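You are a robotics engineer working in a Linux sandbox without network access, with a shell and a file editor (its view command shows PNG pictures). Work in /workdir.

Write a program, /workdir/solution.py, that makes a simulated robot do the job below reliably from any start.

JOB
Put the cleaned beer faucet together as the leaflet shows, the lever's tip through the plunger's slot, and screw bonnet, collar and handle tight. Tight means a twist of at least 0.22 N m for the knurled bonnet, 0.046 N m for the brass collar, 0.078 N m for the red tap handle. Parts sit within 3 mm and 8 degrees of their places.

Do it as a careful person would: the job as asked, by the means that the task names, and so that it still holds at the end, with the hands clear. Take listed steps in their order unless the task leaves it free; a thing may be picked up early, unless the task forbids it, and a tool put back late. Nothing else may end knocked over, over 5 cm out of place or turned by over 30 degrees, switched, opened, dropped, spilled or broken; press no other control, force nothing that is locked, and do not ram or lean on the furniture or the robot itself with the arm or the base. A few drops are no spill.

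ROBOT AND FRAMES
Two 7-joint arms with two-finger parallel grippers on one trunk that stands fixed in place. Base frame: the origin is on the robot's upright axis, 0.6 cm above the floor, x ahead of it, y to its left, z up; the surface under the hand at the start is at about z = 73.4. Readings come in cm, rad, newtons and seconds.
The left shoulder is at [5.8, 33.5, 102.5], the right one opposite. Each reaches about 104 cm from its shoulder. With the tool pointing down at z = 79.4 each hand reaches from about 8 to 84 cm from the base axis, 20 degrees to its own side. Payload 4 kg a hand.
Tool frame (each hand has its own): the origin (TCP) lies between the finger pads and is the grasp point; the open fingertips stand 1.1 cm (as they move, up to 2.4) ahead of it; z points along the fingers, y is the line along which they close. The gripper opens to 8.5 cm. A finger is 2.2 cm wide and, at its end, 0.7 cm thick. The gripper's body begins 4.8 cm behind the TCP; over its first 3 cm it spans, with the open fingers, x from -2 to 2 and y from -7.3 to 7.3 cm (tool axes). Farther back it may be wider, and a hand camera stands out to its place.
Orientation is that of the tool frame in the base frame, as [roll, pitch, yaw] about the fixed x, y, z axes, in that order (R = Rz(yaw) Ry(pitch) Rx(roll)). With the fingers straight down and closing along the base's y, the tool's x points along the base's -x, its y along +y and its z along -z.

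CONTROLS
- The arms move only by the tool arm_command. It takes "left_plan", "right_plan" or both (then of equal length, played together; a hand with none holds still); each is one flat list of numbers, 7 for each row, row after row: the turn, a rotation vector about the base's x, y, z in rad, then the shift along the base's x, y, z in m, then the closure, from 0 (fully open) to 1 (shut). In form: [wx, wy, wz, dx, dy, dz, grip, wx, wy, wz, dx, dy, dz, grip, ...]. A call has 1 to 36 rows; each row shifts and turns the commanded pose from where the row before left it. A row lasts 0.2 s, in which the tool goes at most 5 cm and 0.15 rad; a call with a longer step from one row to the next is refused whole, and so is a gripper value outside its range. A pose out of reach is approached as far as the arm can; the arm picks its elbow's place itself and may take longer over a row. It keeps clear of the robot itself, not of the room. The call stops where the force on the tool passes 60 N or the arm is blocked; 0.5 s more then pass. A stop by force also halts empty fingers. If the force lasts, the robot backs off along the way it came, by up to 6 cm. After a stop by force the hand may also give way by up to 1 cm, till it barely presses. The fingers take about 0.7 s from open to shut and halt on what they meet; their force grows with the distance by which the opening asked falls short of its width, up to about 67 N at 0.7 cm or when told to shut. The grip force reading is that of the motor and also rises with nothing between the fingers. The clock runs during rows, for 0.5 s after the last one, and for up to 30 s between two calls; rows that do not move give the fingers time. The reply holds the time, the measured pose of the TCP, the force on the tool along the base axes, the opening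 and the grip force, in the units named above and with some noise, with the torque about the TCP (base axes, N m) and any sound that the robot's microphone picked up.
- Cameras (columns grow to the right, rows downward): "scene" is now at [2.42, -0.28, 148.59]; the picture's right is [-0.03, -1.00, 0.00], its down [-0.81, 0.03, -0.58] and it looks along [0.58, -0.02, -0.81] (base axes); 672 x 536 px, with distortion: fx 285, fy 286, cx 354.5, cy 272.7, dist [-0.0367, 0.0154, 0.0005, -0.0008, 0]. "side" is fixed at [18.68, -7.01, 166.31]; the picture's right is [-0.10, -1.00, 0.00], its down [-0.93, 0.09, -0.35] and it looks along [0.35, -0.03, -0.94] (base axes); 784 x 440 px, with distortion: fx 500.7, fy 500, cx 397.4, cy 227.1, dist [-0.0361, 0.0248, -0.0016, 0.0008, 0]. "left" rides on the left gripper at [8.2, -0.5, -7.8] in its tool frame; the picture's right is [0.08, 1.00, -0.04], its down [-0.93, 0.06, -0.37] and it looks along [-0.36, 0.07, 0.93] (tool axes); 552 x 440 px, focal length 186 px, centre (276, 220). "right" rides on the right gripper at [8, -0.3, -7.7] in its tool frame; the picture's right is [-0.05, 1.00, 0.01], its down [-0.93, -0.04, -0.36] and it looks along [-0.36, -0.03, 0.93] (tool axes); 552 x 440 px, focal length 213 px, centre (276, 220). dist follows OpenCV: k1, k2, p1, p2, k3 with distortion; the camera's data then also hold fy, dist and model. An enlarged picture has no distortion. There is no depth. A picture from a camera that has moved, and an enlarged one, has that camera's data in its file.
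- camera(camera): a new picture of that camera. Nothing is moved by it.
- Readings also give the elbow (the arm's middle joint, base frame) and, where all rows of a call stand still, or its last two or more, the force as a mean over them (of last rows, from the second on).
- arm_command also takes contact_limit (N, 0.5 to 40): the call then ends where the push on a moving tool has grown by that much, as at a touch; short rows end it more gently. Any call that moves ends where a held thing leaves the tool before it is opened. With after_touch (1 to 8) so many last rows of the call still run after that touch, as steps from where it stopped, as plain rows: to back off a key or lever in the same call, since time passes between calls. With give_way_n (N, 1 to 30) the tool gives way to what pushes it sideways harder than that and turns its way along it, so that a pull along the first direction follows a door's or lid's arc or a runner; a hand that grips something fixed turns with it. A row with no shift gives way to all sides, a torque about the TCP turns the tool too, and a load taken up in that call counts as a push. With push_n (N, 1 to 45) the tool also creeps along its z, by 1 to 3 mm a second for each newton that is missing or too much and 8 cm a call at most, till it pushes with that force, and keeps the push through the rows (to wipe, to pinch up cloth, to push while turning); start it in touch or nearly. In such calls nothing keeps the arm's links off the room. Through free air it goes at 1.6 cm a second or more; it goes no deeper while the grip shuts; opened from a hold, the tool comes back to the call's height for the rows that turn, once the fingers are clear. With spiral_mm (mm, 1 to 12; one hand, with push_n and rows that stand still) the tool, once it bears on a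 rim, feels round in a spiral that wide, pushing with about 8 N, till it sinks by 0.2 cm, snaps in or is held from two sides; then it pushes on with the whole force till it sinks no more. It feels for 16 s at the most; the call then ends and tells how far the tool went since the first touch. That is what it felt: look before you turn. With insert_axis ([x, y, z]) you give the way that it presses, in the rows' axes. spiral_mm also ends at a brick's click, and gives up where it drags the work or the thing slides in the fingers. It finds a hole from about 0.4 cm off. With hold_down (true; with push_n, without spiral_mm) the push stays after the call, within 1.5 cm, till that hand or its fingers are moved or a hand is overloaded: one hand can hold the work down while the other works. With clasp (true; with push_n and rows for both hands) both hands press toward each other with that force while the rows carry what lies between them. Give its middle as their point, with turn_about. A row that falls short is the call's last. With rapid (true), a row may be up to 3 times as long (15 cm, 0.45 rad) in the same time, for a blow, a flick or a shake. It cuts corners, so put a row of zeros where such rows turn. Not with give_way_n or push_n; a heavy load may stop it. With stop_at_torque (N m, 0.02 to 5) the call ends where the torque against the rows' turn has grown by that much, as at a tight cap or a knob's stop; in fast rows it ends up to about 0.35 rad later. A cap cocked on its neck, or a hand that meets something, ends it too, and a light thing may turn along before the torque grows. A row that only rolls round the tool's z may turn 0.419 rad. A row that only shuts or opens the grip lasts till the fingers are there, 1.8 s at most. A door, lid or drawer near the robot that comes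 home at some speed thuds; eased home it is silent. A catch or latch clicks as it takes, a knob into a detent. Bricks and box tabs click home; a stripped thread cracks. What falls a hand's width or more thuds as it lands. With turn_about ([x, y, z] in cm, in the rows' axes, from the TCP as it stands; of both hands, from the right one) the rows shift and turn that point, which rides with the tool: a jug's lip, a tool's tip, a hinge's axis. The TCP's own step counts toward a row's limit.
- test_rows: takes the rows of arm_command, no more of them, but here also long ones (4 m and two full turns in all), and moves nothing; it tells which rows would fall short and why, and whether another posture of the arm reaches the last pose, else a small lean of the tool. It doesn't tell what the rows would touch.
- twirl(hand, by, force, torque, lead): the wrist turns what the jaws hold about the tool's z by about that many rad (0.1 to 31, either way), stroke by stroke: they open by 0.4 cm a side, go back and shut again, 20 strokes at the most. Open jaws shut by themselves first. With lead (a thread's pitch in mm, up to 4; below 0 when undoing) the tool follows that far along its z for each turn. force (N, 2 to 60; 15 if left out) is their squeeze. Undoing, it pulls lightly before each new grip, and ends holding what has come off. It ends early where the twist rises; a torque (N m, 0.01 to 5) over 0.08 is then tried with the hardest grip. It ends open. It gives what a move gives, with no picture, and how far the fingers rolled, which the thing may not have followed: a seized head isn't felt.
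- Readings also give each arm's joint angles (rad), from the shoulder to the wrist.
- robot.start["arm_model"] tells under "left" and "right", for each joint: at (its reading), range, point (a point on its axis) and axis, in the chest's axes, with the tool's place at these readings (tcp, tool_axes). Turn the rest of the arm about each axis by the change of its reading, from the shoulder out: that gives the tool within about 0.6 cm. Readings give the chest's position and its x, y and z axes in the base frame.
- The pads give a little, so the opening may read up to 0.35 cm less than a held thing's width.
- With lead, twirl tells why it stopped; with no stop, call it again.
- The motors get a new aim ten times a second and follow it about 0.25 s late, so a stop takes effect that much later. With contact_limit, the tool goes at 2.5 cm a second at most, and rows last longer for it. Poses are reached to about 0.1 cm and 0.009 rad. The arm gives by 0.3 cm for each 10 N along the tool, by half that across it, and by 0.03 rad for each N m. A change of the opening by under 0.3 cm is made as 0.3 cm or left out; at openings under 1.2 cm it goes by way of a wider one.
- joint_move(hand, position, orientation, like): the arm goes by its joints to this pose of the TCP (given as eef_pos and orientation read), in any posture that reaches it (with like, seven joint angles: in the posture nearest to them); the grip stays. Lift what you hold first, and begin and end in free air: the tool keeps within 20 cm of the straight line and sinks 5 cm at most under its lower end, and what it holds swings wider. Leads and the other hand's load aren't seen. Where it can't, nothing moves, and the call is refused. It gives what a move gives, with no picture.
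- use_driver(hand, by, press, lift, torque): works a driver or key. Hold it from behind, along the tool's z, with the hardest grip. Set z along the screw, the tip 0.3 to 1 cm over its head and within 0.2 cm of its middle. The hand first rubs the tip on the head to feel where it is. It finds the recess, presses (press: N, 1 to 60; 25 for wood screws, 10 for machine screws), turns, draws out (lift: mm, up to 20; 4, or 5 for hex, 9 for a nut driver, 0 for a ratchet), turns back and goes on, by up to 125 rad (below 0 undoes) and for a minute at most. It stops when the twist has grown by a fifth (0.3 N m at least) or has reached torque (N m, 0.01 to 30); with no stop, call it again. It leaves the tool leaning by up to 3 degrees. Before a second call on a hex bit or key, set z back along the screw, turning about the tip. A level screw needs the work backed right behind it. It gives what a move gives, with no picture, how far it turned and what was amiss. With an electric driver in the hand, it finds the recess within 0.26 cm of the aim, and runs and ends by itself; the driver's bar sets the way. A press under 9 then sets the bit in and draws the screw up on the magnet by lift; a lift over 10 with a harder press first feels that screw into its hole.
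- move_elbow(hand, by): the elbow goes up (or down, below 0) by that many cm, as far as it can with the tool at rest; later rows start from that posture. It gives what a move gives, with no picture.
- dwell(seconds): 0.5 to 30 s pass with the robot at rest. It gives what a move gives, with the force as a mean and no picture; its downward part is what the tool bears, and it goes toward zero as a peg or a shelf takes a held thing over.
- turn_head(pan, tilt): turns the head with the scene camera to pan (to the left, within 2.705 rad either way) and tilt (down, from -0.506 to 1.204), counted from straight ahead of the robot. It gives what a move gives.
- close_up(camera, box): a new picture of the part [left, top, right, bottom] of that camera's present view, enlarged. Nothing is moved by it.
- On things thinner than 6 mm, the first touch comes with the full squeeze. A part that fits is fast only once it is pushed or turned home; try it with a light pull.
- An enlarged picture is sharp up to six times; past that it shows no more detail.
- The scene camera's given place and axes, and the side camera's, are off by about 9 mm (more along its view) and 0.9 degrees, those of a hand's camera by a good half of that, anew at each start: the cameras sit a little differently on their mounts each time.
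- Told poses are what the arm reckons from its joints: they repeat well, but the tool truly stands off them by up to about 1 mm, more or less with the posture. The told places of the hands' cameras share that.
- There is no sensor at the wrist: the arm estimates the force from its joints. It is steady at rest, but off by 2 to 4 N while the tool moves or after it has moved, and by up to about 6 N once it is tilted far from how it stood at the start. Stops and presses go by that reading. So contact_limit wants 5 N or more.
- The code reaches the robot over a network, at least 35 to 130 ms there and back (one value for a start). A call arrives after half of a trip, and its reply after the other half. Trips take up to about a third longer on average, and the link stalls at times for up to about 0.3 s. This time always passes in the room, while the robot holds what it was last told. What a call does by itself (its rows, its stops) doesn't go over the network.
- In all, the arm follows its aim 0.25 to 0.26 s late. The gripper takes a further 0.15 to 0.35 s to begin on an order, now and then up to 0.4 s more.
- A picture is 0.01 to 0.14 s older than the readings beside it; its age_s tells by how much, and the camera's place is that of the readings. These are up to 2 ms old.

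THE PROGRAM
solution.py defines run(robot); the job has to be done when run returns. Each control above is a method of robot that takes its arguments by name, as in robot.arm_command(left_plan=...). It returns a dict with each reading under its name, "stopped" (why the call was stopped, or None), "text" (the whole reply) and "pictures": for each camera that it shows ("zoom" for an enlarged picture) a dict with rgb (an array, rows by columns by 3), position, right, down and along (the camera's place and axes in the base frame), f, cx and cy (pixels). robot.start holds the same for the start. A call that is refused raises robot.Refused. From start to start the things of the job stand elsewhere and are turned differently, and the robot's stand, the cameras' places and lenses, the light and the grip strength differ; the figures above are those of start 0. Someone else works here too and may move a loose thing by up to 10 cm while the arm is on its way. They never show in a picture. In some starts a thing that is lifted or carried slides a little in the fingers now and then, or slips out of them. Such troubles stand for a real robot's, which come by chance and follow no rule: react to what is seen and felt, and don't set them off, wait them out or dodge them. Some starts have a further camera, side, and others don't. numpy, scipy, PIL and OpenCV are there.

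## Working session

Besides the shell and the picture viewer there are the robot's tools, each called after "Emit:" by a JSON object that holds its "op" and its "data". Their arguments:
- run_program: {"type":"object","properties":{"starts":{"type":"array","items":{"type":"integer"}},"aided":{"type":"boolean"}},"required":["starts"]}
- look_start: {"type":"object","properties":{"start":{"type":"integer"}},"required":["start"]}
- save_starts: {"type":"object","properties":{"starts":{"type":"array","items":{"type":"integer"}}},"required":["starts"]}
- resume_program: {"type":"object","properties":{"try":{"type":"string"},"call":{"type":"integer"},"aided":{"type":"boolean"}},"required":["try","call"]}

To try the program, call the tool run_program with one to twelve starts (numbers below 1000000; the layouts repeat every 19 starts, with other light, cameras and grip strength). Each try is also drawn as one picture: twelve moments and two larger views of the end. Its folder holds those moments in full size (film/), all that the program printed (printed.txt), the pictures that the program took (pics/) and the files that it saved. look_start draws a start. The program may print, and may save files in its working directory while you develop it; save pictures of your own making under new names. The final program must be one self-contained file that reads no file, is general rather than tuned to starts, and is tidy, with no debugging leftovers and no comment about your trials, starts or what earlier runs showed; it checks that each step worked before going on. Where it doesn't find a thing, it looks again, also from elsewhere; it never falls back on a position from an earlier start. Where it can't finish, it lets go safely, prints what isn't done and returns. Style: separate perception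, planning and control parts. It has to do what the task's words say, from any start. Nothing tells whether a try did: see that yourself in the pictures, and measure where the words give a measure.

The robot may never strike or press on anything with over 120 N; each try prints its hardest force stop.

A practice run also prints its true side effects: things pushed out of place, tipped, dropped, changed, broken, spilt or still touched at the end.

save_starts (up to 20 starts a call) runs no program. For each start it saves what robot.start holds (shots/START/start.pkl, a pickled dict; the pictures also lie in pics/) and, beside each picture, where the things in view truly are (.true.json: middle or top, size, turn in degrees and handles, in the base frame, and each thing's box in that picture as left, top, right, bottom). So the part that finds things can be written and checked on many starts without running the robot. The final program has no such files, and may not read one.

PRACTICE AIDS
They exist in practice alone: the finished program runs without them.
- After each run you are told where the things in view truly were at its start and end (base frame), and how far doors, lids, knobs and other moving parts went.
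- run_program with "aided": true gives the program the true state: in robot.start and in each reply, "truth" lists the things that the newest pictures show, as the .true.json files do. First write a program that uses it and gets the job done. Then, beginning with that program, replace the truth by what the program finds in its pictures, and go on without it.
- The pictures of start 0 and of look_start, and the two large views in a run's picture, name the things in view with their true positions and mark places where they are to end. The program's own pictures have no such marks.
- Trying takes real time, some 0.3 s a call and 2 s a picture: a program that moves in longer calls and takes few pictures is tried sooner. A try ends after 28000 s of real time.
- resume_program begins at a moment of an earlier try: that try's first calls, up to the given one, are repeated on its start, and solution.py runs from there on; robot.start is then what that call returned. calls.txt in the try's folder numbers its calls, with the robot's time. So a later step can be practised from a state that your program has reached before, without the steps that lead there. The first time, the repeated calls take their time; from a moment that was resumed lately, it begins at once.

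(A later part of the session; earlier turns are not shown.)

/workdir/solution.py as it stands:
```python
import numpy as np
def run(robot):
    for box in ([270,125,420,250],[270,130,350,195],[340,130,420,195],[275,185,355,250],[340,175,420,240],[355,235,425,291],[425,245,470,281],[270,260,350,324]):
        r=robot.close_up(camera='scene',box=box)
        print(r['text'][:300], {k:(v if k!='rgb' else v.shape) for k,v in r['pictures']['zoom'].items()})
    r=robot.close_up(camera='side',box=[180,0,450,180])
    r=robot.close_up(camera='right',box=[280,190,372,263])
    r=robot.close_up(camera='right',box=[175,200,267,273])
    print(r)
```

View /workdir/tmp/leaf.png

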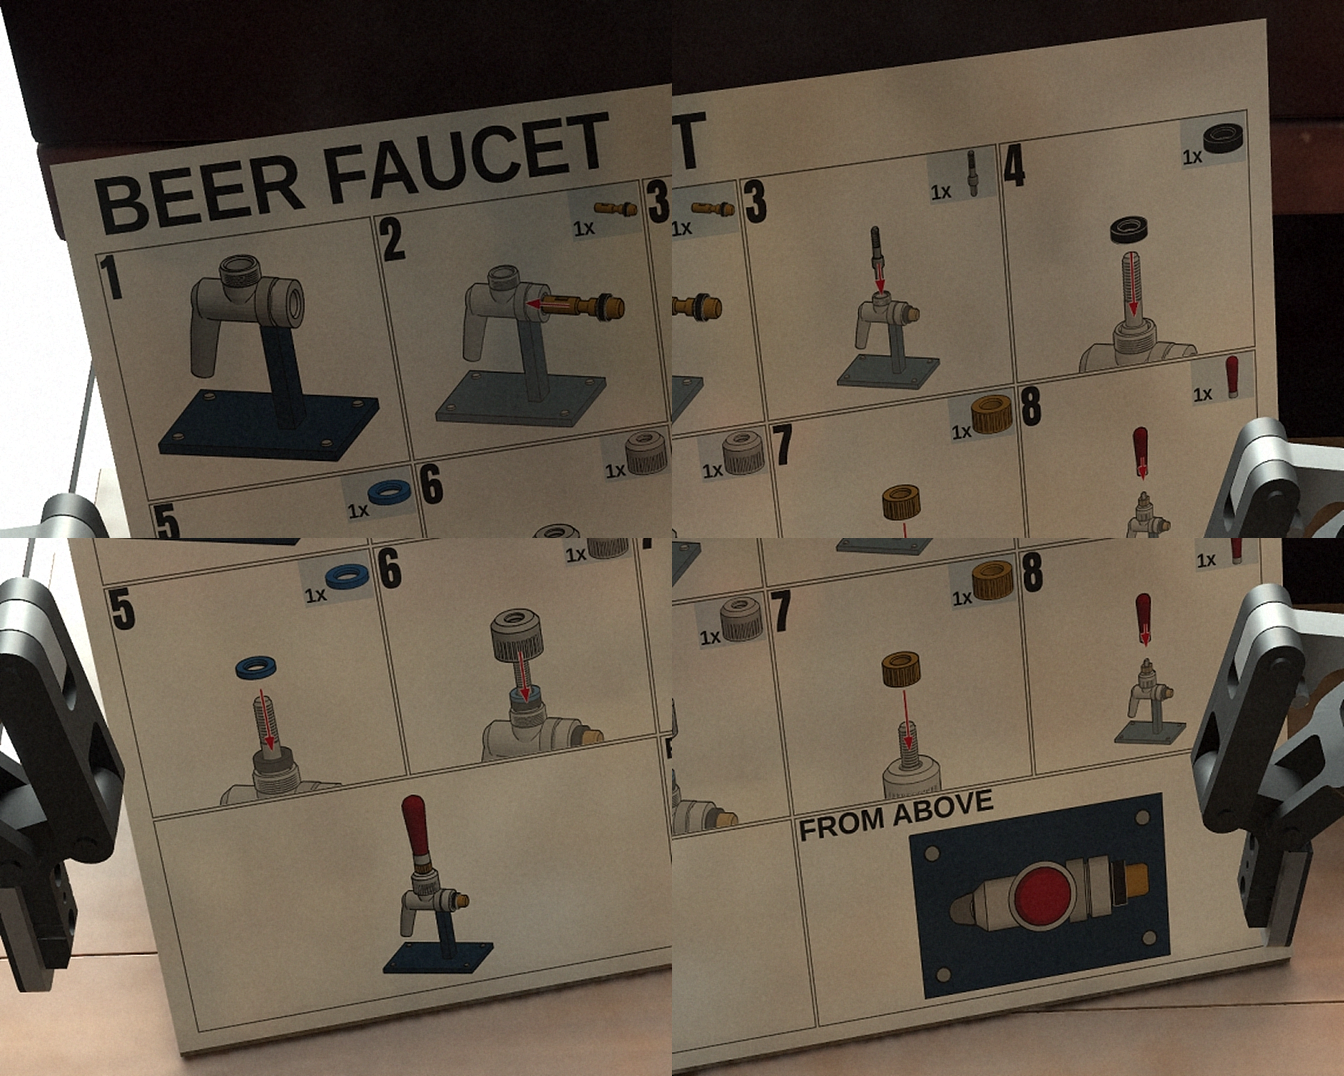

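View /workdir/tmp/all0.png

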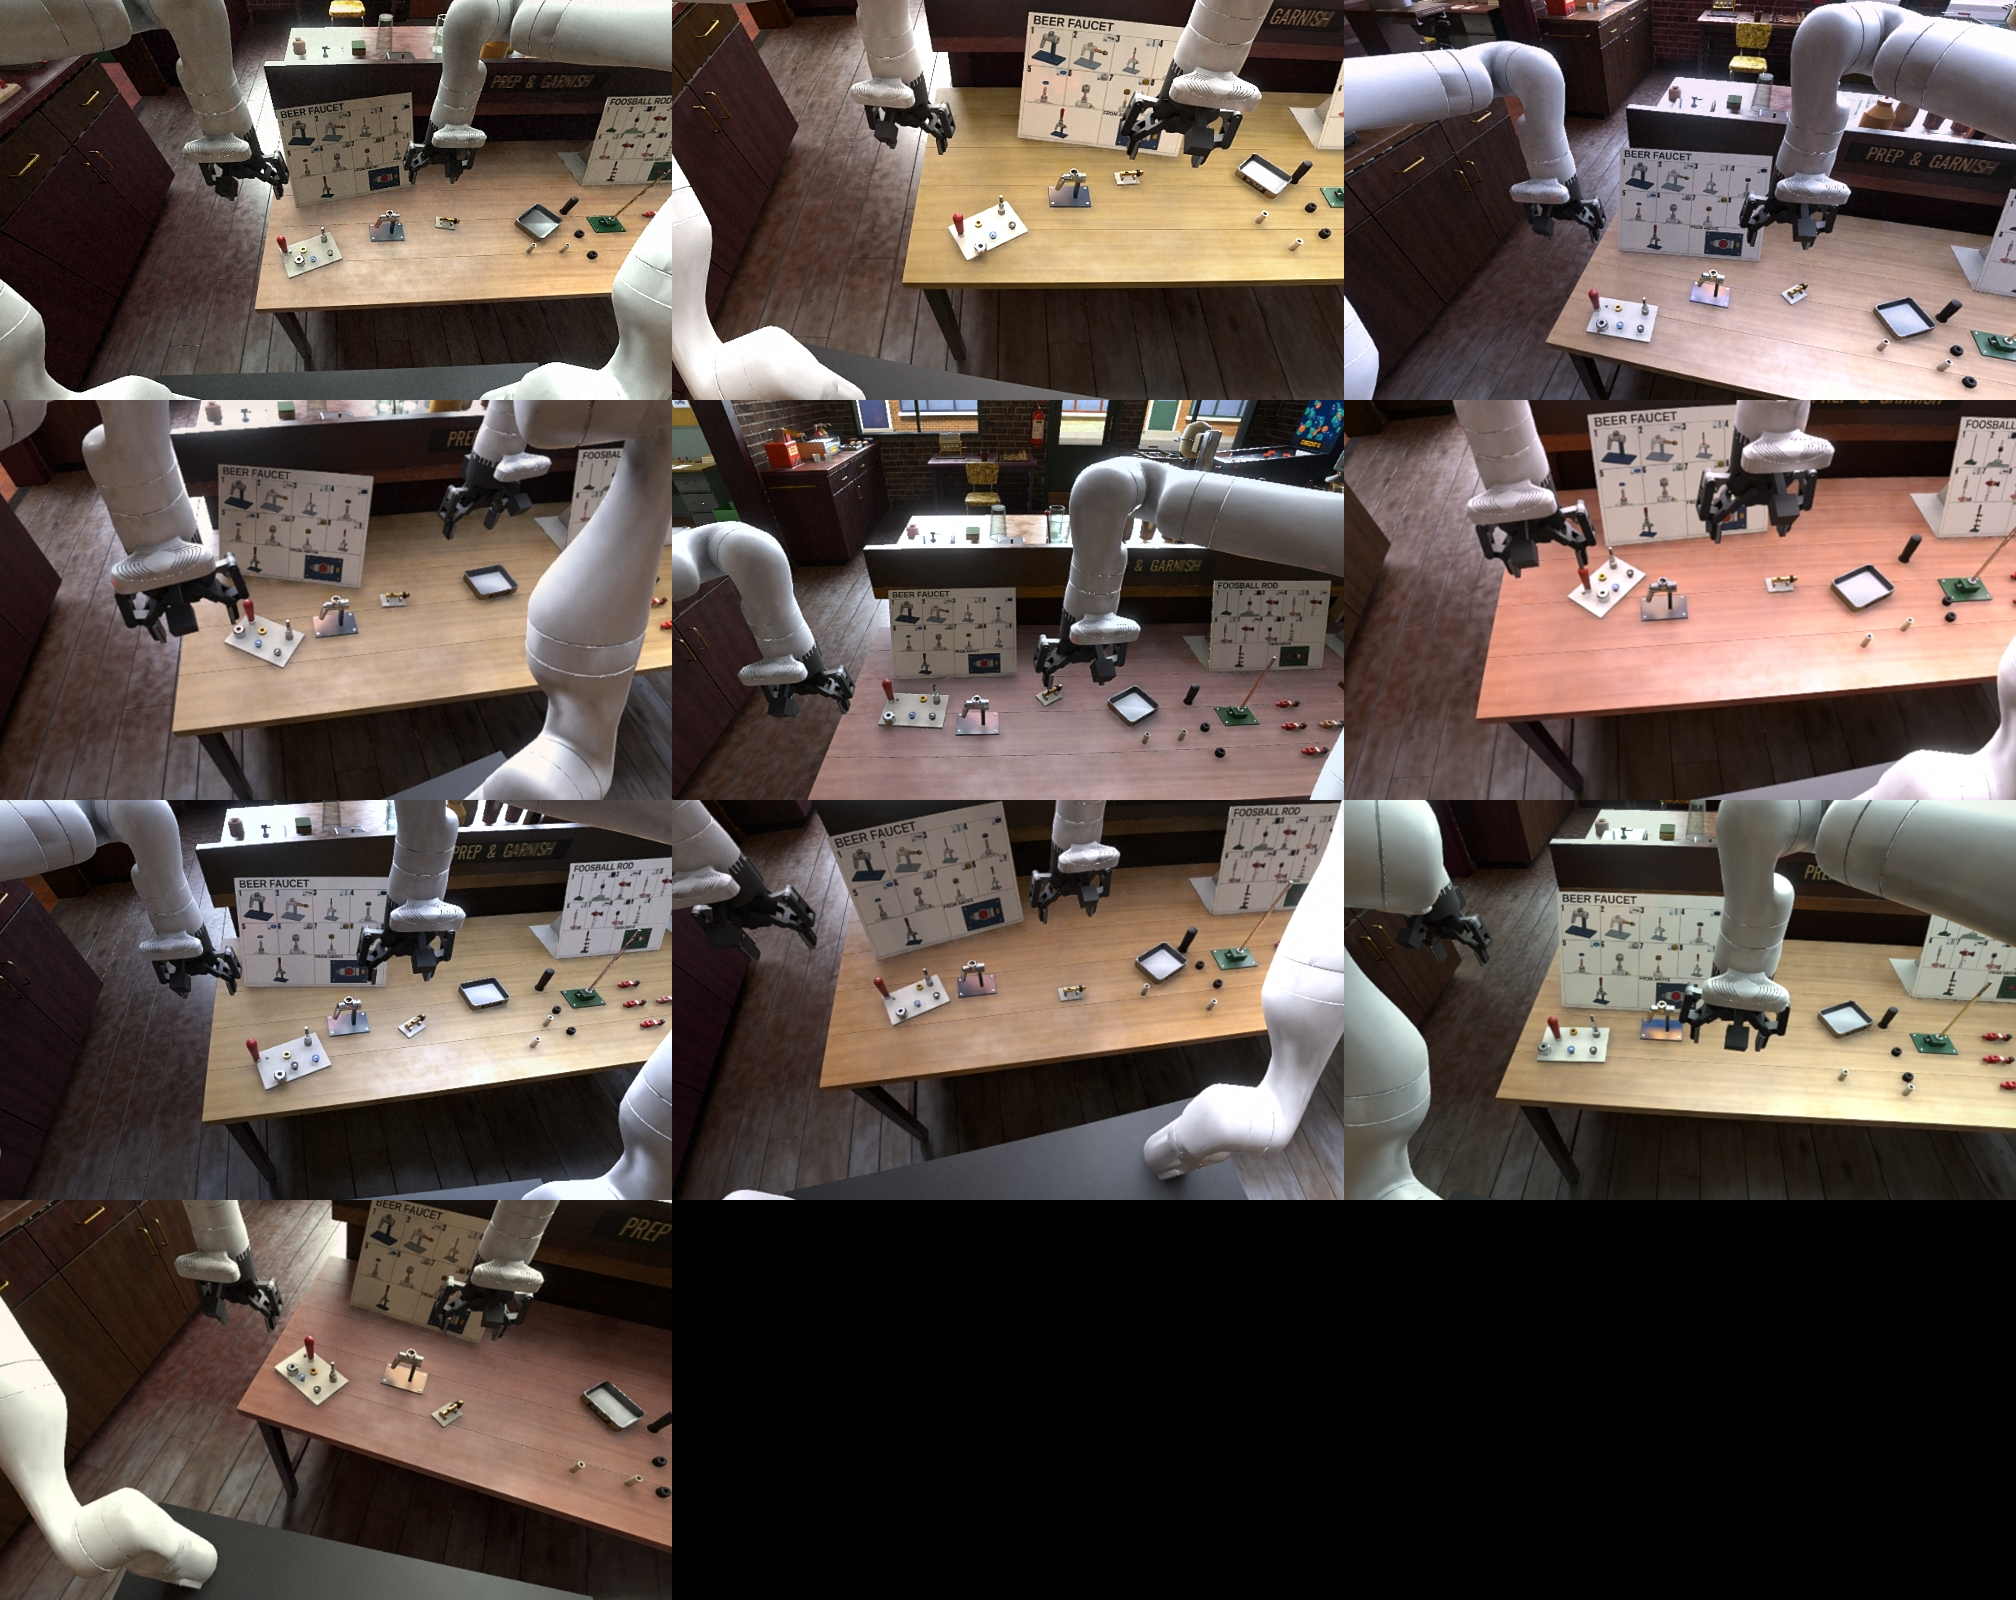

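View /workdir/tmp/all1.png

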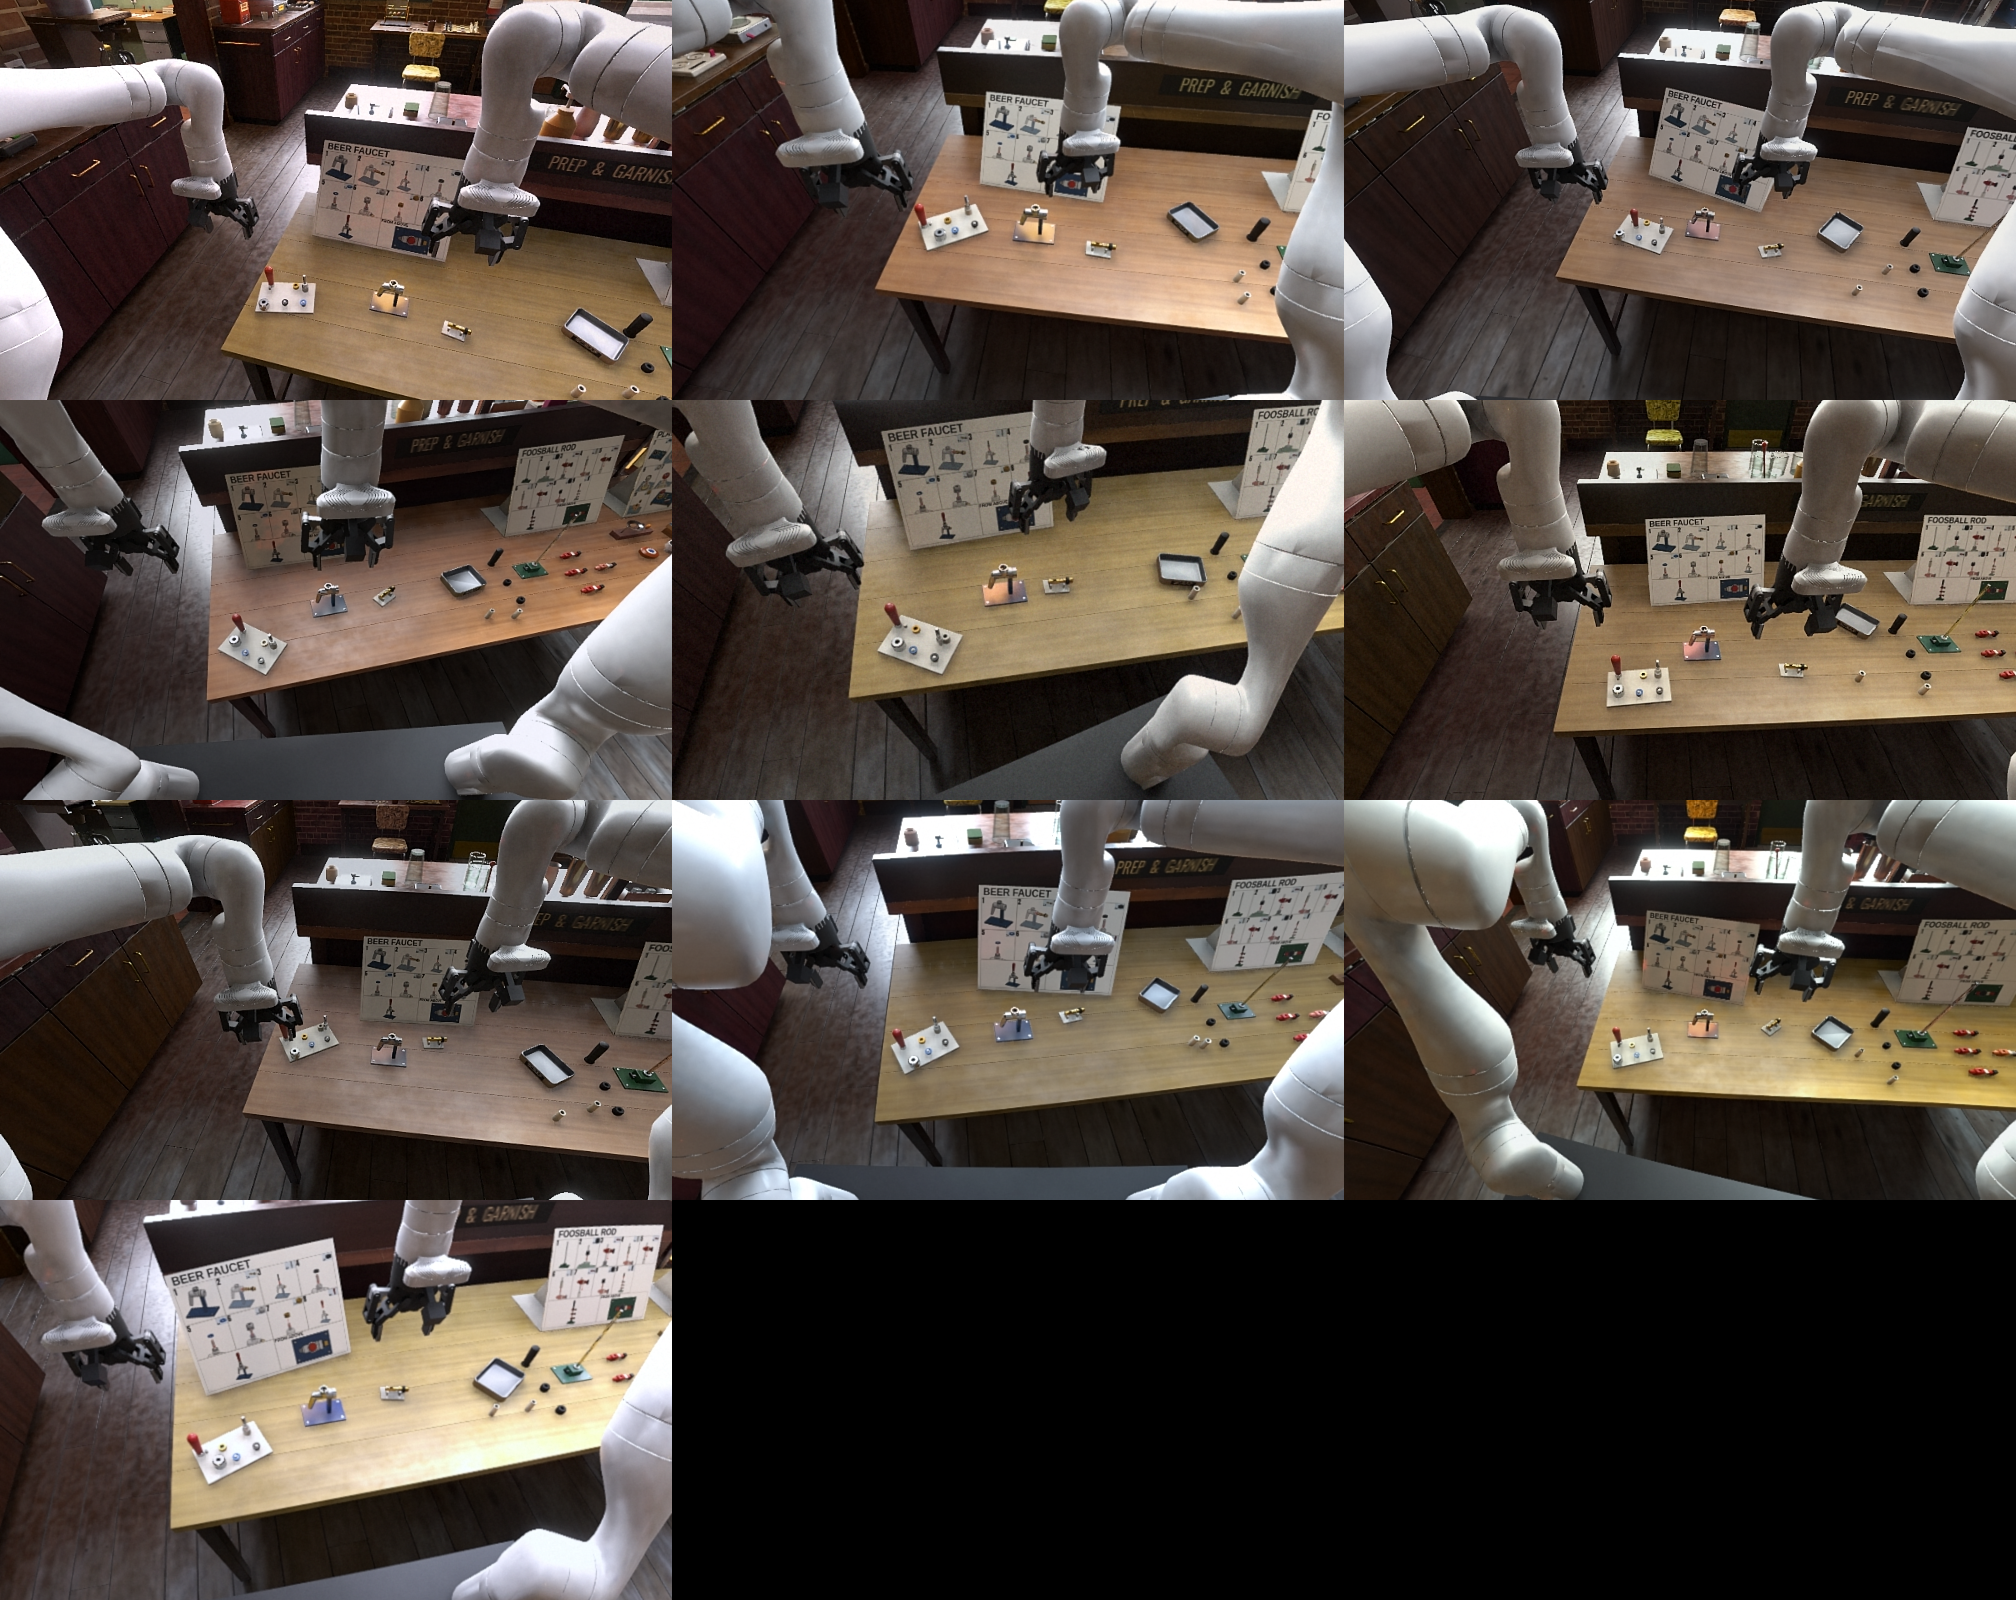

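```bash
cd /workdir; mkdir -p dev; cat > dev/util.py <<'EOF'
import json, numpy as np
from PIL import Image
def load(p):
    d=json.load(open(p+'.json')); 
    for k in ('position','right','down','along'): d[k]=np.array(d[k],float)
    d['rgb']=np.array(Image.open(p+'.png').convert('RGB')); return d
def ray(c,u,v):
    d=c['along']+c['right']*(u-c['cx'])/c['f']+c['down']*(v-c['cy'])/c.get('fy',c['f']); return c['position'],d/np.linalg.norm(d)
def tri(rays):
    A=np.zeros((3,3));b=np.zeros(3)
    for o,d in rays:
        M=np.eye(3)-np.outer(d,d);A+=M;b+=M@o
    p=np.linalg.solve(A,b); return p,[round(float(np.linalg.norm(np.cross(p-o,d))),3) for o,d in rays]
def montage(files,out,cols=3,scale=1.0,label=True):
    from PIL import ImageDraw
    ims=[Image.open(f).convert('RGB') if isinstance(f,str) else Image.fromarray(f) for f in files]
    w=max(i.width for i in ims);h=max(i.height for i in ims)
    w=int(w*scale);h=int(h*scale)
    W=Image.new('RGB',(w*min(cols,len(ims)),h*((len(ims)+cols-1)//cols)))
    for i,m in enumerate(ims):
        m=m.resize((int(m.width*scale),int(m.height*scale)),Image.LANCZOS)
        if label: 
            t=files[i].split('/')[-1][:-4] if isinstance(files[i],str) else str(i)
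            if isinstance(label,list): t=str(label[i])
            d=ImageDraw.Draw(m); d.rectangle([0,0,6*len(t)+4,12],fill=(0,0,0)); d.text((2,0),t,fill=(255,255,0))
        W.paste(m,(w*(i%cols),h*(i//cols)))
    W.save(out)
EOF
python3 -c "
import sys; sys.path.insert(0,'dev')
from util import *
a=load('runs/003_start0/pics/006_zoom');b=load('runs/003_start0/pics/010_zoom')
print(tri([ray(a,331,174),ray(b,329,310)]))
for p,q in [((162,293),None),((427,283),(116,263)),((448,407),(110,111)),((175,417),(409,91))]:
    if q: print(tri([ray(a,*p),ray(b,*q)]))
"
cat > dev/base.py <<'EOF'
import numpy as np, pickle, json
from scipy.spatial.transform import Rotation as Rot
np.set_printoptions(precision=3, suppress=True, linewidth=200)
DOWN=np.diag([-1.,1,-1])
def rz(a): return Rot.from_rotvec([0,0,a]).as_matrix()
def rv(v): return Rot.from_rotvec(v).as_matrix()
class Arm:
    def __init__(s,robot,side):
        s.r=robot; s.side=side; s.update(robot.start); s.sync(); s.grip=0.0
    def update(s,rep):
        s.rep=rep
        if s.side+'_eef_pos' in rep:
            s.p=np.array(rep[s.side+'_eef_pos']); s.R=Rot.from_euler('xyz',rep[s.side+'_orientation']).as_matrix()
            s.f=np.array(rep[s.side+'_force']); s.w=rep[s.side+'_width']; s.m=np.array(rep[s.side+'_moment'])
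    def sync(s): s.cp=s.p.copy(); s.cR=s.R.copy()
    def rows(s,p,R,grip,step=4.,ang=.14,n=1):
        d=np.asarray(p,float)-s.cp; w=Rot.from_matrix(R@s.cR.T).as_rotvec()
        n=max(n,int(np.ceil(max(np.linalg.norm(d)/step,np.linalg.norm(w)/ang))))
        return [[*(w/n),*(d/n/100),grip]]*n
    def go(s,p=None,R=None,grip=None,step=4.,hold=0,n=1,show=False,**kw):
        p=s.cp if p is None else p; R=s.cR if R is None else R
        if grip is not None: s.grip=grip
        rows=s.rows(p,R,s.grip,step,n=n)+[[0]*6+[s.grip]]*hold
        while rows:
            rep=s.r.arm_command(**{s.side+'_plan':[float(x) for r in rows[:36] for x in r]},**kw); rows=rows[36:]
            s.update(rep)
            if rep['stopped']: break
        s.cp=np.array(p,float); s.cR=R
        if show: print(rep['text'])
        print(s.side,'t',rep['t'],'p',s.p,'err',s.p-s.cp,Rot.from_matrix(s.R@s.cR.T).as_rotvec(),'f',s.f,'m',s.m,'w',s.w,rep[s.side+'_gripper_force'],rep['stopped'])
        if rep['stopped']: s.sync()
        return rep
def project(c,p):
    d=np.asarray(p)-c['position']; z=d@c['along']; return np.array([c['cx']+c['f']*(d@c['right'])/z,c['cy']+c['f']*(d@c['down'])/z])
class Cam:
    def __init__(s,arm):
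        c=arm.r.start['pictures'].get(arm.side) if arm.r.start.get('pictures') else None
        if c is None: c=arm.r.camera(camera=arm.side)['pictures'][arm.side]
        s.a=arm; s.f=c['f']; s.t=arm.R.T@(c['position']-arm.p); s.R=arm.R.T@np.c_[c['right'],c['down'],c['along']]
    def now(s):
        R=s.a.R@s.R
        return dict(position=s.a.p+s.a.R@s.t,right=R[:,0],down=R[:,1],along=R[:,2],f=s.f,cx=276,cy=220)
    def zoom(s,p,k=6):
        u,v=project(s.now(),p); w,h=276/k,220/k
        u=np.clip(u,w,552-w); v=np.clip(v,h,440-h)
        return s.a.r.close_up(camera=s.a.side,box=[float(x) for x in (u-w,v-h,u+w,v+h)])
def truth(rep): return {t['name']:t for t in rep.get('truth',[])}
EOF
cat > dev/e1.py <<'EOF'
def run(robot):
    L=Arm(robot,'left'); Rr=Arm(robot,'right'); cl=Cam(L); cr=Cam(Rr)
    T=truth(robot.start)
    P=np.array(T['valve plunger']['centre'])
    rep=Rr.go(P+[0,0,8],DOWN,show=True); print(list(rep), list(rep.get('pictures',[])))
    cr.zoom(P,4)
    Rr.go(hold=3,show=True)
    Rr.go(P+[8,0,8],DOWN); cr.zoom(P,4)
    r=robot.camera(camera='right'); print(r['text'])
    Rr.go(P+[0,0,5],DOWN); cr.zoom(P,4)
    Rr.go(P+[-5,0,3],DOWN); cr.zoom(P,4)
    Rr.go(P+[0,0,18],DOWN)
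    N=np.array([57.5,-11.5,84.0])
    for yaw in (0,0.8,1.57,-0.8,-1.57):
        R=rz(yaw)@DOWN
        Rr.go(N+[0,0,6],R,show=True); cr.zoom(N-[0,0,1],4); cr.zoom(N-[0,0,8],3)
    Rr.go(N+[8,0,6],DOWN); cr.zoom(N,4); cr.zoom(N,2.5)
    Rr.go(N+[-6,0,6],DOWN); Rr.go(N+[-6,0,-2],DOWN); cr.zoom(N-[0,0,2],3);robot.camera(camera='right')
    Rr.go(N+[-6,0,12],DOWN); Rr.go([45,-35,100])
    for n in ('ball lever','black ball washer','blue friction washer','knurled bonnet','brass collar','red tap handle'):
        c=np.array(T[n]['centre'])
        L.go([c[0],c[1],86],DOWN); cl.zoom(c,6 if n not in('ball lever','red tap handle') else 4)
    c=np.array(T['drying board']['centre'])
    L.go([c[0]+8,c[1],90],DOWN); cl.zoom(c,2.5); robot.camera(camera='left')
    L.go(grip=1,hold=4,show=True); robot.camera(camera='left'); cl.zoom(L.p,4)
    for g in (.9,.8,.7,.6,.5,.3):
        L.go(grip=g); cl.zoom(L.p,3)
EOF
cat dev/base.py dev/e1.py > solution.py
```

```text
(array([ 57.46504986, -12.77388966,  81.89723201]), [0.191, 0.191])
(array([ 60.33746929, -17.38273604,  72.24258574]), [0.239, 0.239])
(array([ 55.16421841, -17.47375633,  71.95480329]), [0.217, 0.217])
(array([54.83180751, -8.10324719, 72.3454688 ]), [0.204, 0.204])
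```

```bash
cd /workdir; sed -i 's/N=np.array(\[57.5,-11.5,84.0\])/N=np.array([57,-12.6,83.5])/' dev/e1.py; cat dev/base.py dev/e1.py > solution.py
```

```text
(no output)
```

Emit:
{"op": "run_program", "data": {"starts": [0], "aided": true}}

```text
start 0: the program ran to its end; ended at 48 s after 65 calls; force stops 0; side effects: none; picture: runs/004_start0/film.png
truly, at the start (base frame, cm): valve plunger middle [59.7, -33.6, 75.8], turned -103.0 degrees; ball lever middle [54.0, 7.2, 77.5], turned -69.0 degrees; black ball washer middle [48.8, 5.1, 75.4], turned -57.0 degrees; blue friction washer middle [46.8, 10.1, 75.3], turned -65.0 degrees; knurled bonnet middle [46.1, 14.1, 75.3], turned -115.0 degrees; brass collar middle [50.4, 13.4, 74.6], turned 43.0 degrees; red tap handle middle [49.7, 18.8, 78.2], turned 97.0 degrees; plunger rest middle [59.9, -32.7, 74.5], turned -103.0 degrees; drying board middle [49.4, 11.2, 74.7], turned -69.0 degrees; faucet leaflet middle [82.7, -1.8, 87.2], turned -78.0 degrees
truly, at the end (base frame, cm): valve plunger middle [59.7, -33.6, 75.8], turned -103.0 degrees; ball lever middle [54.0, 7.2, 77.5], turned -69.0 degrees; black ball washer middle [48.8, 5.1, 75.4], turned -57.0 degrees; blue friction washer middle [46.8, 10.1, 75.3], turned -65.0 degrees; knurled bonnet middle [46.1, 14.1, 75.3], turned -115.0 degrees; brass collar middle [50.4, 13.4, 74.6], turned 43.0 degrees; red tap handle middle [49.7, 18.8, 78.2], turned 97.0 degrees; drying board middle [49.4, 11.2, 74.7], turned -69.0 degrees; faucet leaflet middle [82.7, -1.8, 87.2], turned -78.0 degrees; plunger rest middle [59.9, -32.7, 74.5], turned -103.0 degrees; white spacer middle [48.6, -56.9, 75.2], turned -56.0 degrees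; white spacer middle [48.2, -67.5, 75.2], turned -89.0 degrees; scrap tray middle [58.8, -63.7, 74.7], turned -56.0 degrees
ft t 33.5 p [46.77 10.09 85.97] err [-0.03 -0.01 -0.03] [-0.002 -0.003 -0.   ] f [ 1.1 -0.7  0. ] m [0.34 0.03 0.12] w 8.53 0.0 None
left t 34.5 p [46.13 14.11 85.99] err [ 0.03  0.01 -0.01] [-0.004 -0.002  0.   ] f [-0.3 -2.2 -0.3] m [ 0.45 -0.18  0.18] w 8.53 0.1 None
left t 35.6 p [50.41 13.4  85.98] err [ 0.01  0.   -0.02] [-0.002  0.002 -0.001] f [-0.1 -0.4 -0.4] m [ 0.04 -0.03  0.09] w 8.53 0.1 None
left t 36.7 p [49.71 18.76 86.01] err [ 0.01 -0.04  0.01] [-0.002 -0.002  0.   ] f [-1.  -1.3 -1.7] m [ 0.2  -0.19  0.02] w 8.53 0.1 None
left t 38.0 p [57.4  11.12 89.94] err [ 0.   -0.08 -0.06] [0.001 0.003 0.   ] f [ 0.3 -0.1  0.9] m [-0.03  0.14 -0.01] w 8.53 0.2 None
t: 40.6
left_eef_pos: [57.4, 11.2, 89.98]
left_orientation: [3.142, 0.0, -3.141]
left_force: [0.5, -0.1, 0.2]
left_mean force: [0.49, -0.17, 0.27]
left_moment: [0.01, 0.12, -0.01]
left_width: 0.0
left_gripper_force: 53.9
left_joint angles: [0.002, 0.857, -0.817, 1.283, 0.618, 1.253, 2.313]
left_elbow: [37.5, 33.69, 130.4]
right_eef_pos: [44.88, -34.96, 100.02]
right_orientation: [3.141, 0.0, 2.719]
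right_force: [1.2, -0.7, -0.5]
right_mean force: [1.28, -0.68, -0.54]
right_moment: [0.08, 0.17, -0.15]
right_width: 8.53
right_gripper_force: 0.1
right_joint angles: [-0.864, 1.014, -1.859, 1.709, 0.972, 1.738, 1.742]
right_elbow: [27.88, -60.81, 125.2]
left joints allow a turn about the tool's z of: [0.873, -6.283]
chest position: [0.0, -0.0, 102.49]
chest axes: [[1.0, 0.0, 0.0], [0.0, 1.0, 0.0], [0.0, 0.0, 1.0]]
head pan, tilt: [-0.035, 0.948]
left t 40.6 p [57.4  11.2  89.98] err [ 0.    0.   -0.02] [-0.    -0.     0.001] f [ 0.5 -0.1  0.2] m [ 0.01  0.12 -0.01] w 0.0 53.9 None
left t 41.9 p [57.39 11.19 89.98] err [-0.01 -0.01 -0.02] [-0.    -0.     0.001] f [ 0.5 -0.2  0.3] m [ 0.03  0.13 -0.02] w 0.82 0.0 None
left t 43.1 p [57.39 11.19 89.98] err [-0.01 -0.01 -0.02] [-0.    -0.     0.001] f [ 0.4 -0.1  0.3] m [ 0.03  0.11 -0.03] w 1.67 0.2 None
left t 44.4 p [57.39 11.19 89.98] err [-0.01 -0.01 -0.02] [-0.    -0.     0.001] f [ 0.5 -0.2  0.2] m [ 0.03  0.14 -0.04] w 2.58 0.0 None
left t 45.7 p [57.39 11.2  89.98] err [-0.01  0.   -0.02] [-0.    -0.     0.001] f [ 0.5 -0.2  0.3] m [ 0.03  0.12 -0.04] w 3.4 0.0 None
left t 46.9 p [57.39 11.19 89.98] err [-0.01 -0.01 -0.02] [-0.    -0.     0.001] f [ 0.5 -0.1  0.2] m [ 0.04  0.14 -0.04] w 4.28 0.1 None
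left t 48.1 p [57.4  11.2  89.98] err [ 0.    0.   -0.02] [-0.    -0.     0.001] f [ 0.5 -0.2  0.2] m [ 0.03  0.12 -0.03] w 5.98 0.0 None
```

```bash
cd /workdir; ls runs; ls runs/004_start0/pics | grep png | tr '\n' ' '; head -c 7000 runs/004_start0/printed.txt
```

```text
002_start1
003_start0
004_start0
000_left.png 000_right.png 000_scene.png 000_side.png 002_zoom.png 005_zoom.png 006_right.png 009_zoom.png 011_zoom.png 014_zoom.png 015_zoom.png 018_zoom.png 019_zoom.png 021_zoom.png 022_zoom.png 025_zoom.png 026_zoom.png 028_zoom.png 029_zoom.png 031_zoom.png 032_zoom.png 036_zoom.png 037_right.png 042_zoom.png 044_zoom.png 046_zoom.png 049_zoom.png 051_zoom.png 053_zoom.png 055_zoom.png 056_left.png 059_left.png 060_zoom.png 062_zoom.png 064_zoom.png 066_zoom.png 069_zoom.png 071_zoom.png 073_zoom.png t: 2.0
left_eef_pos: [42.48, 17.67, 107.9]
left_orientation: [-3.14, 0.002, 3.142]
left_force: [0.8, -0.6, -0.1]
left_moment: [0.11, 0.11, -0.04]
left_width: 8.53
left_gripper_force: 0.0
left_joint angles: [-0.351, 0.365, -1.065, 1.499, 0.319, 1.463, 2.421]
left_elbow: [19.31, 38.81, 142.01]
right_eef_pos: [59.8, -33.61, 83.77]
right_orientation: [3.138, 0.0, -3.139]
right_force: [1.5, 0.1, -0.2]
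right_moment: [0.0, 0.0, 0.01]
right_width: 8.53
right_gripper_force: 0.1
right_joint angles: [-0.403, 0.874, -0.724, 1.445, 0.62, 1.056, 2.695]
right_elbow: [35.11, -46.19, 129.81]
right joints allow a turn about the tool's z of: [6.283, -0.698]
chest position: [0.01, -0.0, 102.49]
chest axes: [[1.0, 0.0, -0.0001], [0.0, 1.0, 0.0], [0.0001, 0.0, 1.0]]
head pan, tilt: [-0.035, 0.948]
right t 2.0 p [ 59.8  -33.61  83.77] err [ 0.1  -0.01 -0.03] [0.004 0.    0.003] f [ 1.5  0.1 -0.2] m [0.   0.   0.01] w 8.53 0.1 None
['stopped', 'text', 't', 'left_eef_pos', 'left_orientation', 'left_force', 'left_moment', 'left_width', 'left_gripper_force', 'left_joint angles', 'left_elbow', 'right_eef_pos', 'right_orientation', 'right_force', 'right_moment', 'right_width', 'right_gripper_force', 'right_joint angles', 'right_elbow', "right joints allow a turn about the tool's z of", 'chest position', 'chest axes', 'head pan, tilt', 'truth', 'pictures'] []
t: 3.4
left_eef_pos: [42.48, 17.67, 107.89]
left_orientation: [-3.14, 0.002, 3.142]
left_force: [0.5, -0.5, 0.0]
left_mean force: [0.51, -0.49, -0.03]
left_moment: [0.09, 0.09, -0.04]
left_width: 8.53
left_gripper_force: 0.0
left_joint angles: [-0.351, 0.365, -1.065, 1.499, 0.319, 1.463, 2.421]
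left_elbow: [19.31, 38.81, 142.01]
right_eef_pos: [59.74, -33.57, 83.86]
right_orientation: [3.14, 0.003, -3.14]
right_force: [1.7, -0.3, -0.3]
right_mean force: [1.78, -0.27, -0.33]
right_moment: [0.09, 0.1, -0.07]
right_width: 8.53
right_gripper_force: 0.1
right_joint angles: [-0.403, 0.871, -0.723, 1.449, 0.62, 1.054, 2.693]
right_elbow: [35.1, -46.19, 129.9]
right joints allow a turn about the tool's z of: [6.283, -0.698]
chest position: [0.0, -0.0, 102.49]
chest axes: [[1.0, 0.0, 0.0], [0.0, 1.0, 0.0], [0.0, 0.0, 1.0]]
head pan, tilt: [-0.035, 0.948]
right t 3.4 p [ 59.74 -33.57  83.86] err [0.04 0.03 0.06] [ 0.002 -0.003  0.002] f [ 1.7 -0.3 -0.3] m [ 0.09  0.1  -0.07] w 8.53 0.1 None
right t 4.4 p [ 67.74 -33.59  83.79] err [ 0.04  0.01 -0.01] [0.004 0.002 0.004] f [-0.5 -0.6  0.2] m [-0.03 -0.08 -0.07] w 8.53 0.0 None
taken
right t 5.8 p [ 59.67 -33.61  80.85] err [-0.03 -0.01  0.05] [ 0.002 -0.004  0.002] f [ 2.2  0.3 -0.8] m [-0.04  0.26 -0.04] w 8.53 0.0 None
right t 6.8 p [ 54.62 -33.63  78.81] err [-0.08 -0.03  0.01] [ 0.    -0.005  0.002] f [ 1.4 -1.4  1. ] m [ 0.27  0.09 -0.13] w 8.53 0.2 None
right t 8.2 p [ 59.75 -33.63  93.88] err [ 0.05 -0.03  0.08] [ 0.004 -0.002  0.002] f [ 0.2 -1.5  0.3] m [ 0.24 -0.17 -0.14] w 8.53 0.1 None
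t: 10.0
left_eef_pos: [42.48, 17.67, 107.89]
left_orientation: [-3.141, 0.002, 3.142]
left_force: [0.9, -1.2, -1.4]
left_moment: [0.1, 0.16, -0.02]
left_width: 8.53
left_gripper_force: 0.1
left_joint angles: [-0.351, 0.365, -1.065, 1.499, 0.319, 1.463, 2.421]
left_elbow: [19.31, 38.81, 142.01]
right_eef_pos: [56.96, -12.61, 89.48]
right_orientation: [-3.14, 0.002, -3.14]
right_force: [0.8, -2.2, -1.0]
right_moment: [0.28, -0.12, -0.12]
right_width: 8.53
right_gripper_force: 0.0
right_joint angles: [0.002, 0.819, -0.738, 1.333, 0.559, 1.199, 2.361]
right_elbow: [36.4, -33.6, 131.61]
right joints allow a turn about the tool's z of: [6.283, -0.873]
chest position: [0.01, -0.0, 102.49]
chest axes: [[1.0, 0.0001, -0.0001], [-0.0001, 1.0, 0.0], [0.0001, 0.0, 1.0]]
head pan, tilt: [-0.035, 0.948]
right t 10.0 p [ 56.96 -12.61  89.48] err [-0.04 -0.01 -0.02] [-0.002 -0.002  0.002] f [ 0.8 -2.2 -1. ] m [ 0.28 -0.12 -0.12] w 8.53 0.0 None
t: 12.0
left_eef_pos: [42.48, 17.67, 107.89]
left_orientation: [-3.14, 0.002, 3.142]
left_force: [1.1, -1.4, -0.4]
left_moment: [0.13, 0.2, -0.04]
left_width: 8.53
left_gripper_force: 0.0
left_joint angles: [-0.351, 0.365, -1.065, 1.499, 0.319, 1.463, 2.421]
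left_elbow: [19.31, 38.81, 142.01]
right_eef_pos: [57.02, -12.59, 89.48]
right_orientation: [3.14, 0.002, -2.342]
right_force: [1.4, -1.5, 0.2]
right_moment: [0.17, 0.08, 0.07]
right_width: 8.53
right_gripper_force: 0.0
right_joint angles: [-0.07, 0.885, -0.92, 1.328, 0.7, 1.262, 3.068]
right_elbow: [38.09, -36.01, 129.5]
right joints allow a turn about the tool's z of: [6.283, -0.175]
chest position: [0.0, -0.0, 102.49]
chest axes: [[1.0, 0.0, 0.0], [0.0, 1.0, 0.0], [0.0, 0.0, 1.0]]
head pan, tilt: [-0.035, 0.948]
right t 12.0 p [ 57.02 -12.59  89.48] err [ 0.02  0.01 -0.02] [ 0.003 -0.    -0.   ] f [ 1.4 -1.5  0.2] m [0.17 0.08 0.07] w 8.53 0.0 None
t: 13.9
left_eef_pos: [42.48, 17.67, 107.9]
left_orientation: [-3.14, 0.002, 3.142]
left_force: [1.2, -1.7, -0.5]
left_moment: [0.17, 0.28, -0.05]
left_width: 8.53
left_gripper_force: 0.1
left_joint angles: [-0.351, 0.365, -1.065, 1.499, 0.319, 1.463, 2.421]
left_elbow: [19.31, 38.81, 142.01]
right_eef_pos: [56.87, -12.6, 89.48]
right_orientation: [3.142, 0.002, -1.991]
right_force: [2.3, -0.7, -0.6]
right_moment: [0.18, 0.21, -0.03]
right_width: 8.53
right_gripper_force: 0.0
right_joint angles: [-0.099, 1.517, -2.053, 1.332, 1.635, 2.049, 3.063]
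right_elbow: [47.61, -38.6, 105.33]
right hand out of reach, approached as far as the arm can: row 4 (row 4: joint 6, 7 at its end (1 is at the shoulder); short by 0.0 cm and 0.122 rad)
right joints allow a turn about the tool's z of: [6.109, 0.0]
chest position: [0.0, -0.0, 102.49]
chest axes: [[1.0, 0.0, 0.0], [0.0, 1.0, 0.0], [0.0, 0.0, 1.0]]
head pan, tilt: [-0.035, 0.948]
right t 13.9 p [ 56.87 -12.6   89.48] err [-0.13  0.   -0.02] [ 0.002 -0.001 -0.419] f [ 2.3 -0.7 -0.6] m [ 0.18  0.21 -0.03] w 8.53 0.0 None
t: 17.9
left_eef_pos: [42.48, 17.67, 107.89]
left_orientation: [-3.14, 0.002, 3.142]
left_force: [1.2, -1.7, -0.5]
left_moment: [0.17, 0.28, -0.03]
left_width: 8.53
left_gripper_force: 0.0
left_joint angles: [-0.351, 0.365, -1.065, 1.499, 0.319, 1.463, 2.421]
left_elbow: [19.31, 38.81, 142.01]
right_eef_pos: [56.91, -12.63, 89.47]
right_orientation: [-3.142, 0.004, 1.914]
right_force: [1.6, -0.6, 0.0]
right_moment: [0.06, 0.18, -0.03]
right_width: 8.53
right_gripper_force: 0.2
right_joint angles: [-0.182, 1.176, -1.489, 1.325, 1.171, 1.593, 0.784]
right_elbow: [43.81, -41.11, 119.21]
right joints allow a turn about the tool's z of: [5.236, -2.269]
chest position: [0.0, -0.0, 102.49]
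chest axes: [[1.0, 0.0, 0.0], [0.0, 1.0, 0.0], [0.0, 0.0, 1.0]]
head pan, tilt: [-0.035, 0.948]
right t 17.9 p [ 56.91 -12.63  89.47] err [-0.09 -0.03 -0.03] [-0.003 -0.002 -0.428] f [ 1.6 -0.6  0. ] m [ 0.06  0.18 -0.03] w 8.53 0.2 None
t: 19.8
left_eef_pos: [42.49, 17.67, 107.89]
left_orientation: [-3.14, 0.002, 3.142]
left_force: [1.8, -1.6, -1.1]
left_moment: [0.17, 0.38, -0.02]
left_width: 8.53
left_gripper_force: 0.0
left_joint angles: [-0.351, 0
```

```bash
cd /workdir; cat > dev/m.py <<'EOF'
import sys,glob; sys.path.insert(0,'/workdir/dev')
from util import montage
# usage: m.py run cols scale ids...
run=glob.glob(f'/workdir/runs/{sys.argv[1]}*')[0]
fs=[]
for i in sys.argv[4:]:
    if '-' in i and i[0].isdigit():
        a,b=map(int,i.split('-')); fs+=[f for f in sorted(glob.glob(run+'/pics/*.png'),key=lambda f:int(f.split('/')[-1].split('_')[0])) if a<=int(f.split('/')[-1].split('_')[0])<=b]
    elif i.isdigit(): fs+=sorted(glob.glob(run+f'/pics/{int(i):03d}_*.png'))
    else: fs+=sorted(glob.glob(run+'/'+i))
montage(fs,'/workdir/tmp/m.png',int(sys.argv[2]),float(sys.argv[3])); print(len(fs))
EOF
python3 dev/m.py 004 3 1 2 5 9 11 14 15 31 32 36; cp tmp/m.png tmp/m1.png; python3 dev/m.py 004 3 1 42 44 46 49 51 53 55 59 60
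```

```text
9
9
```

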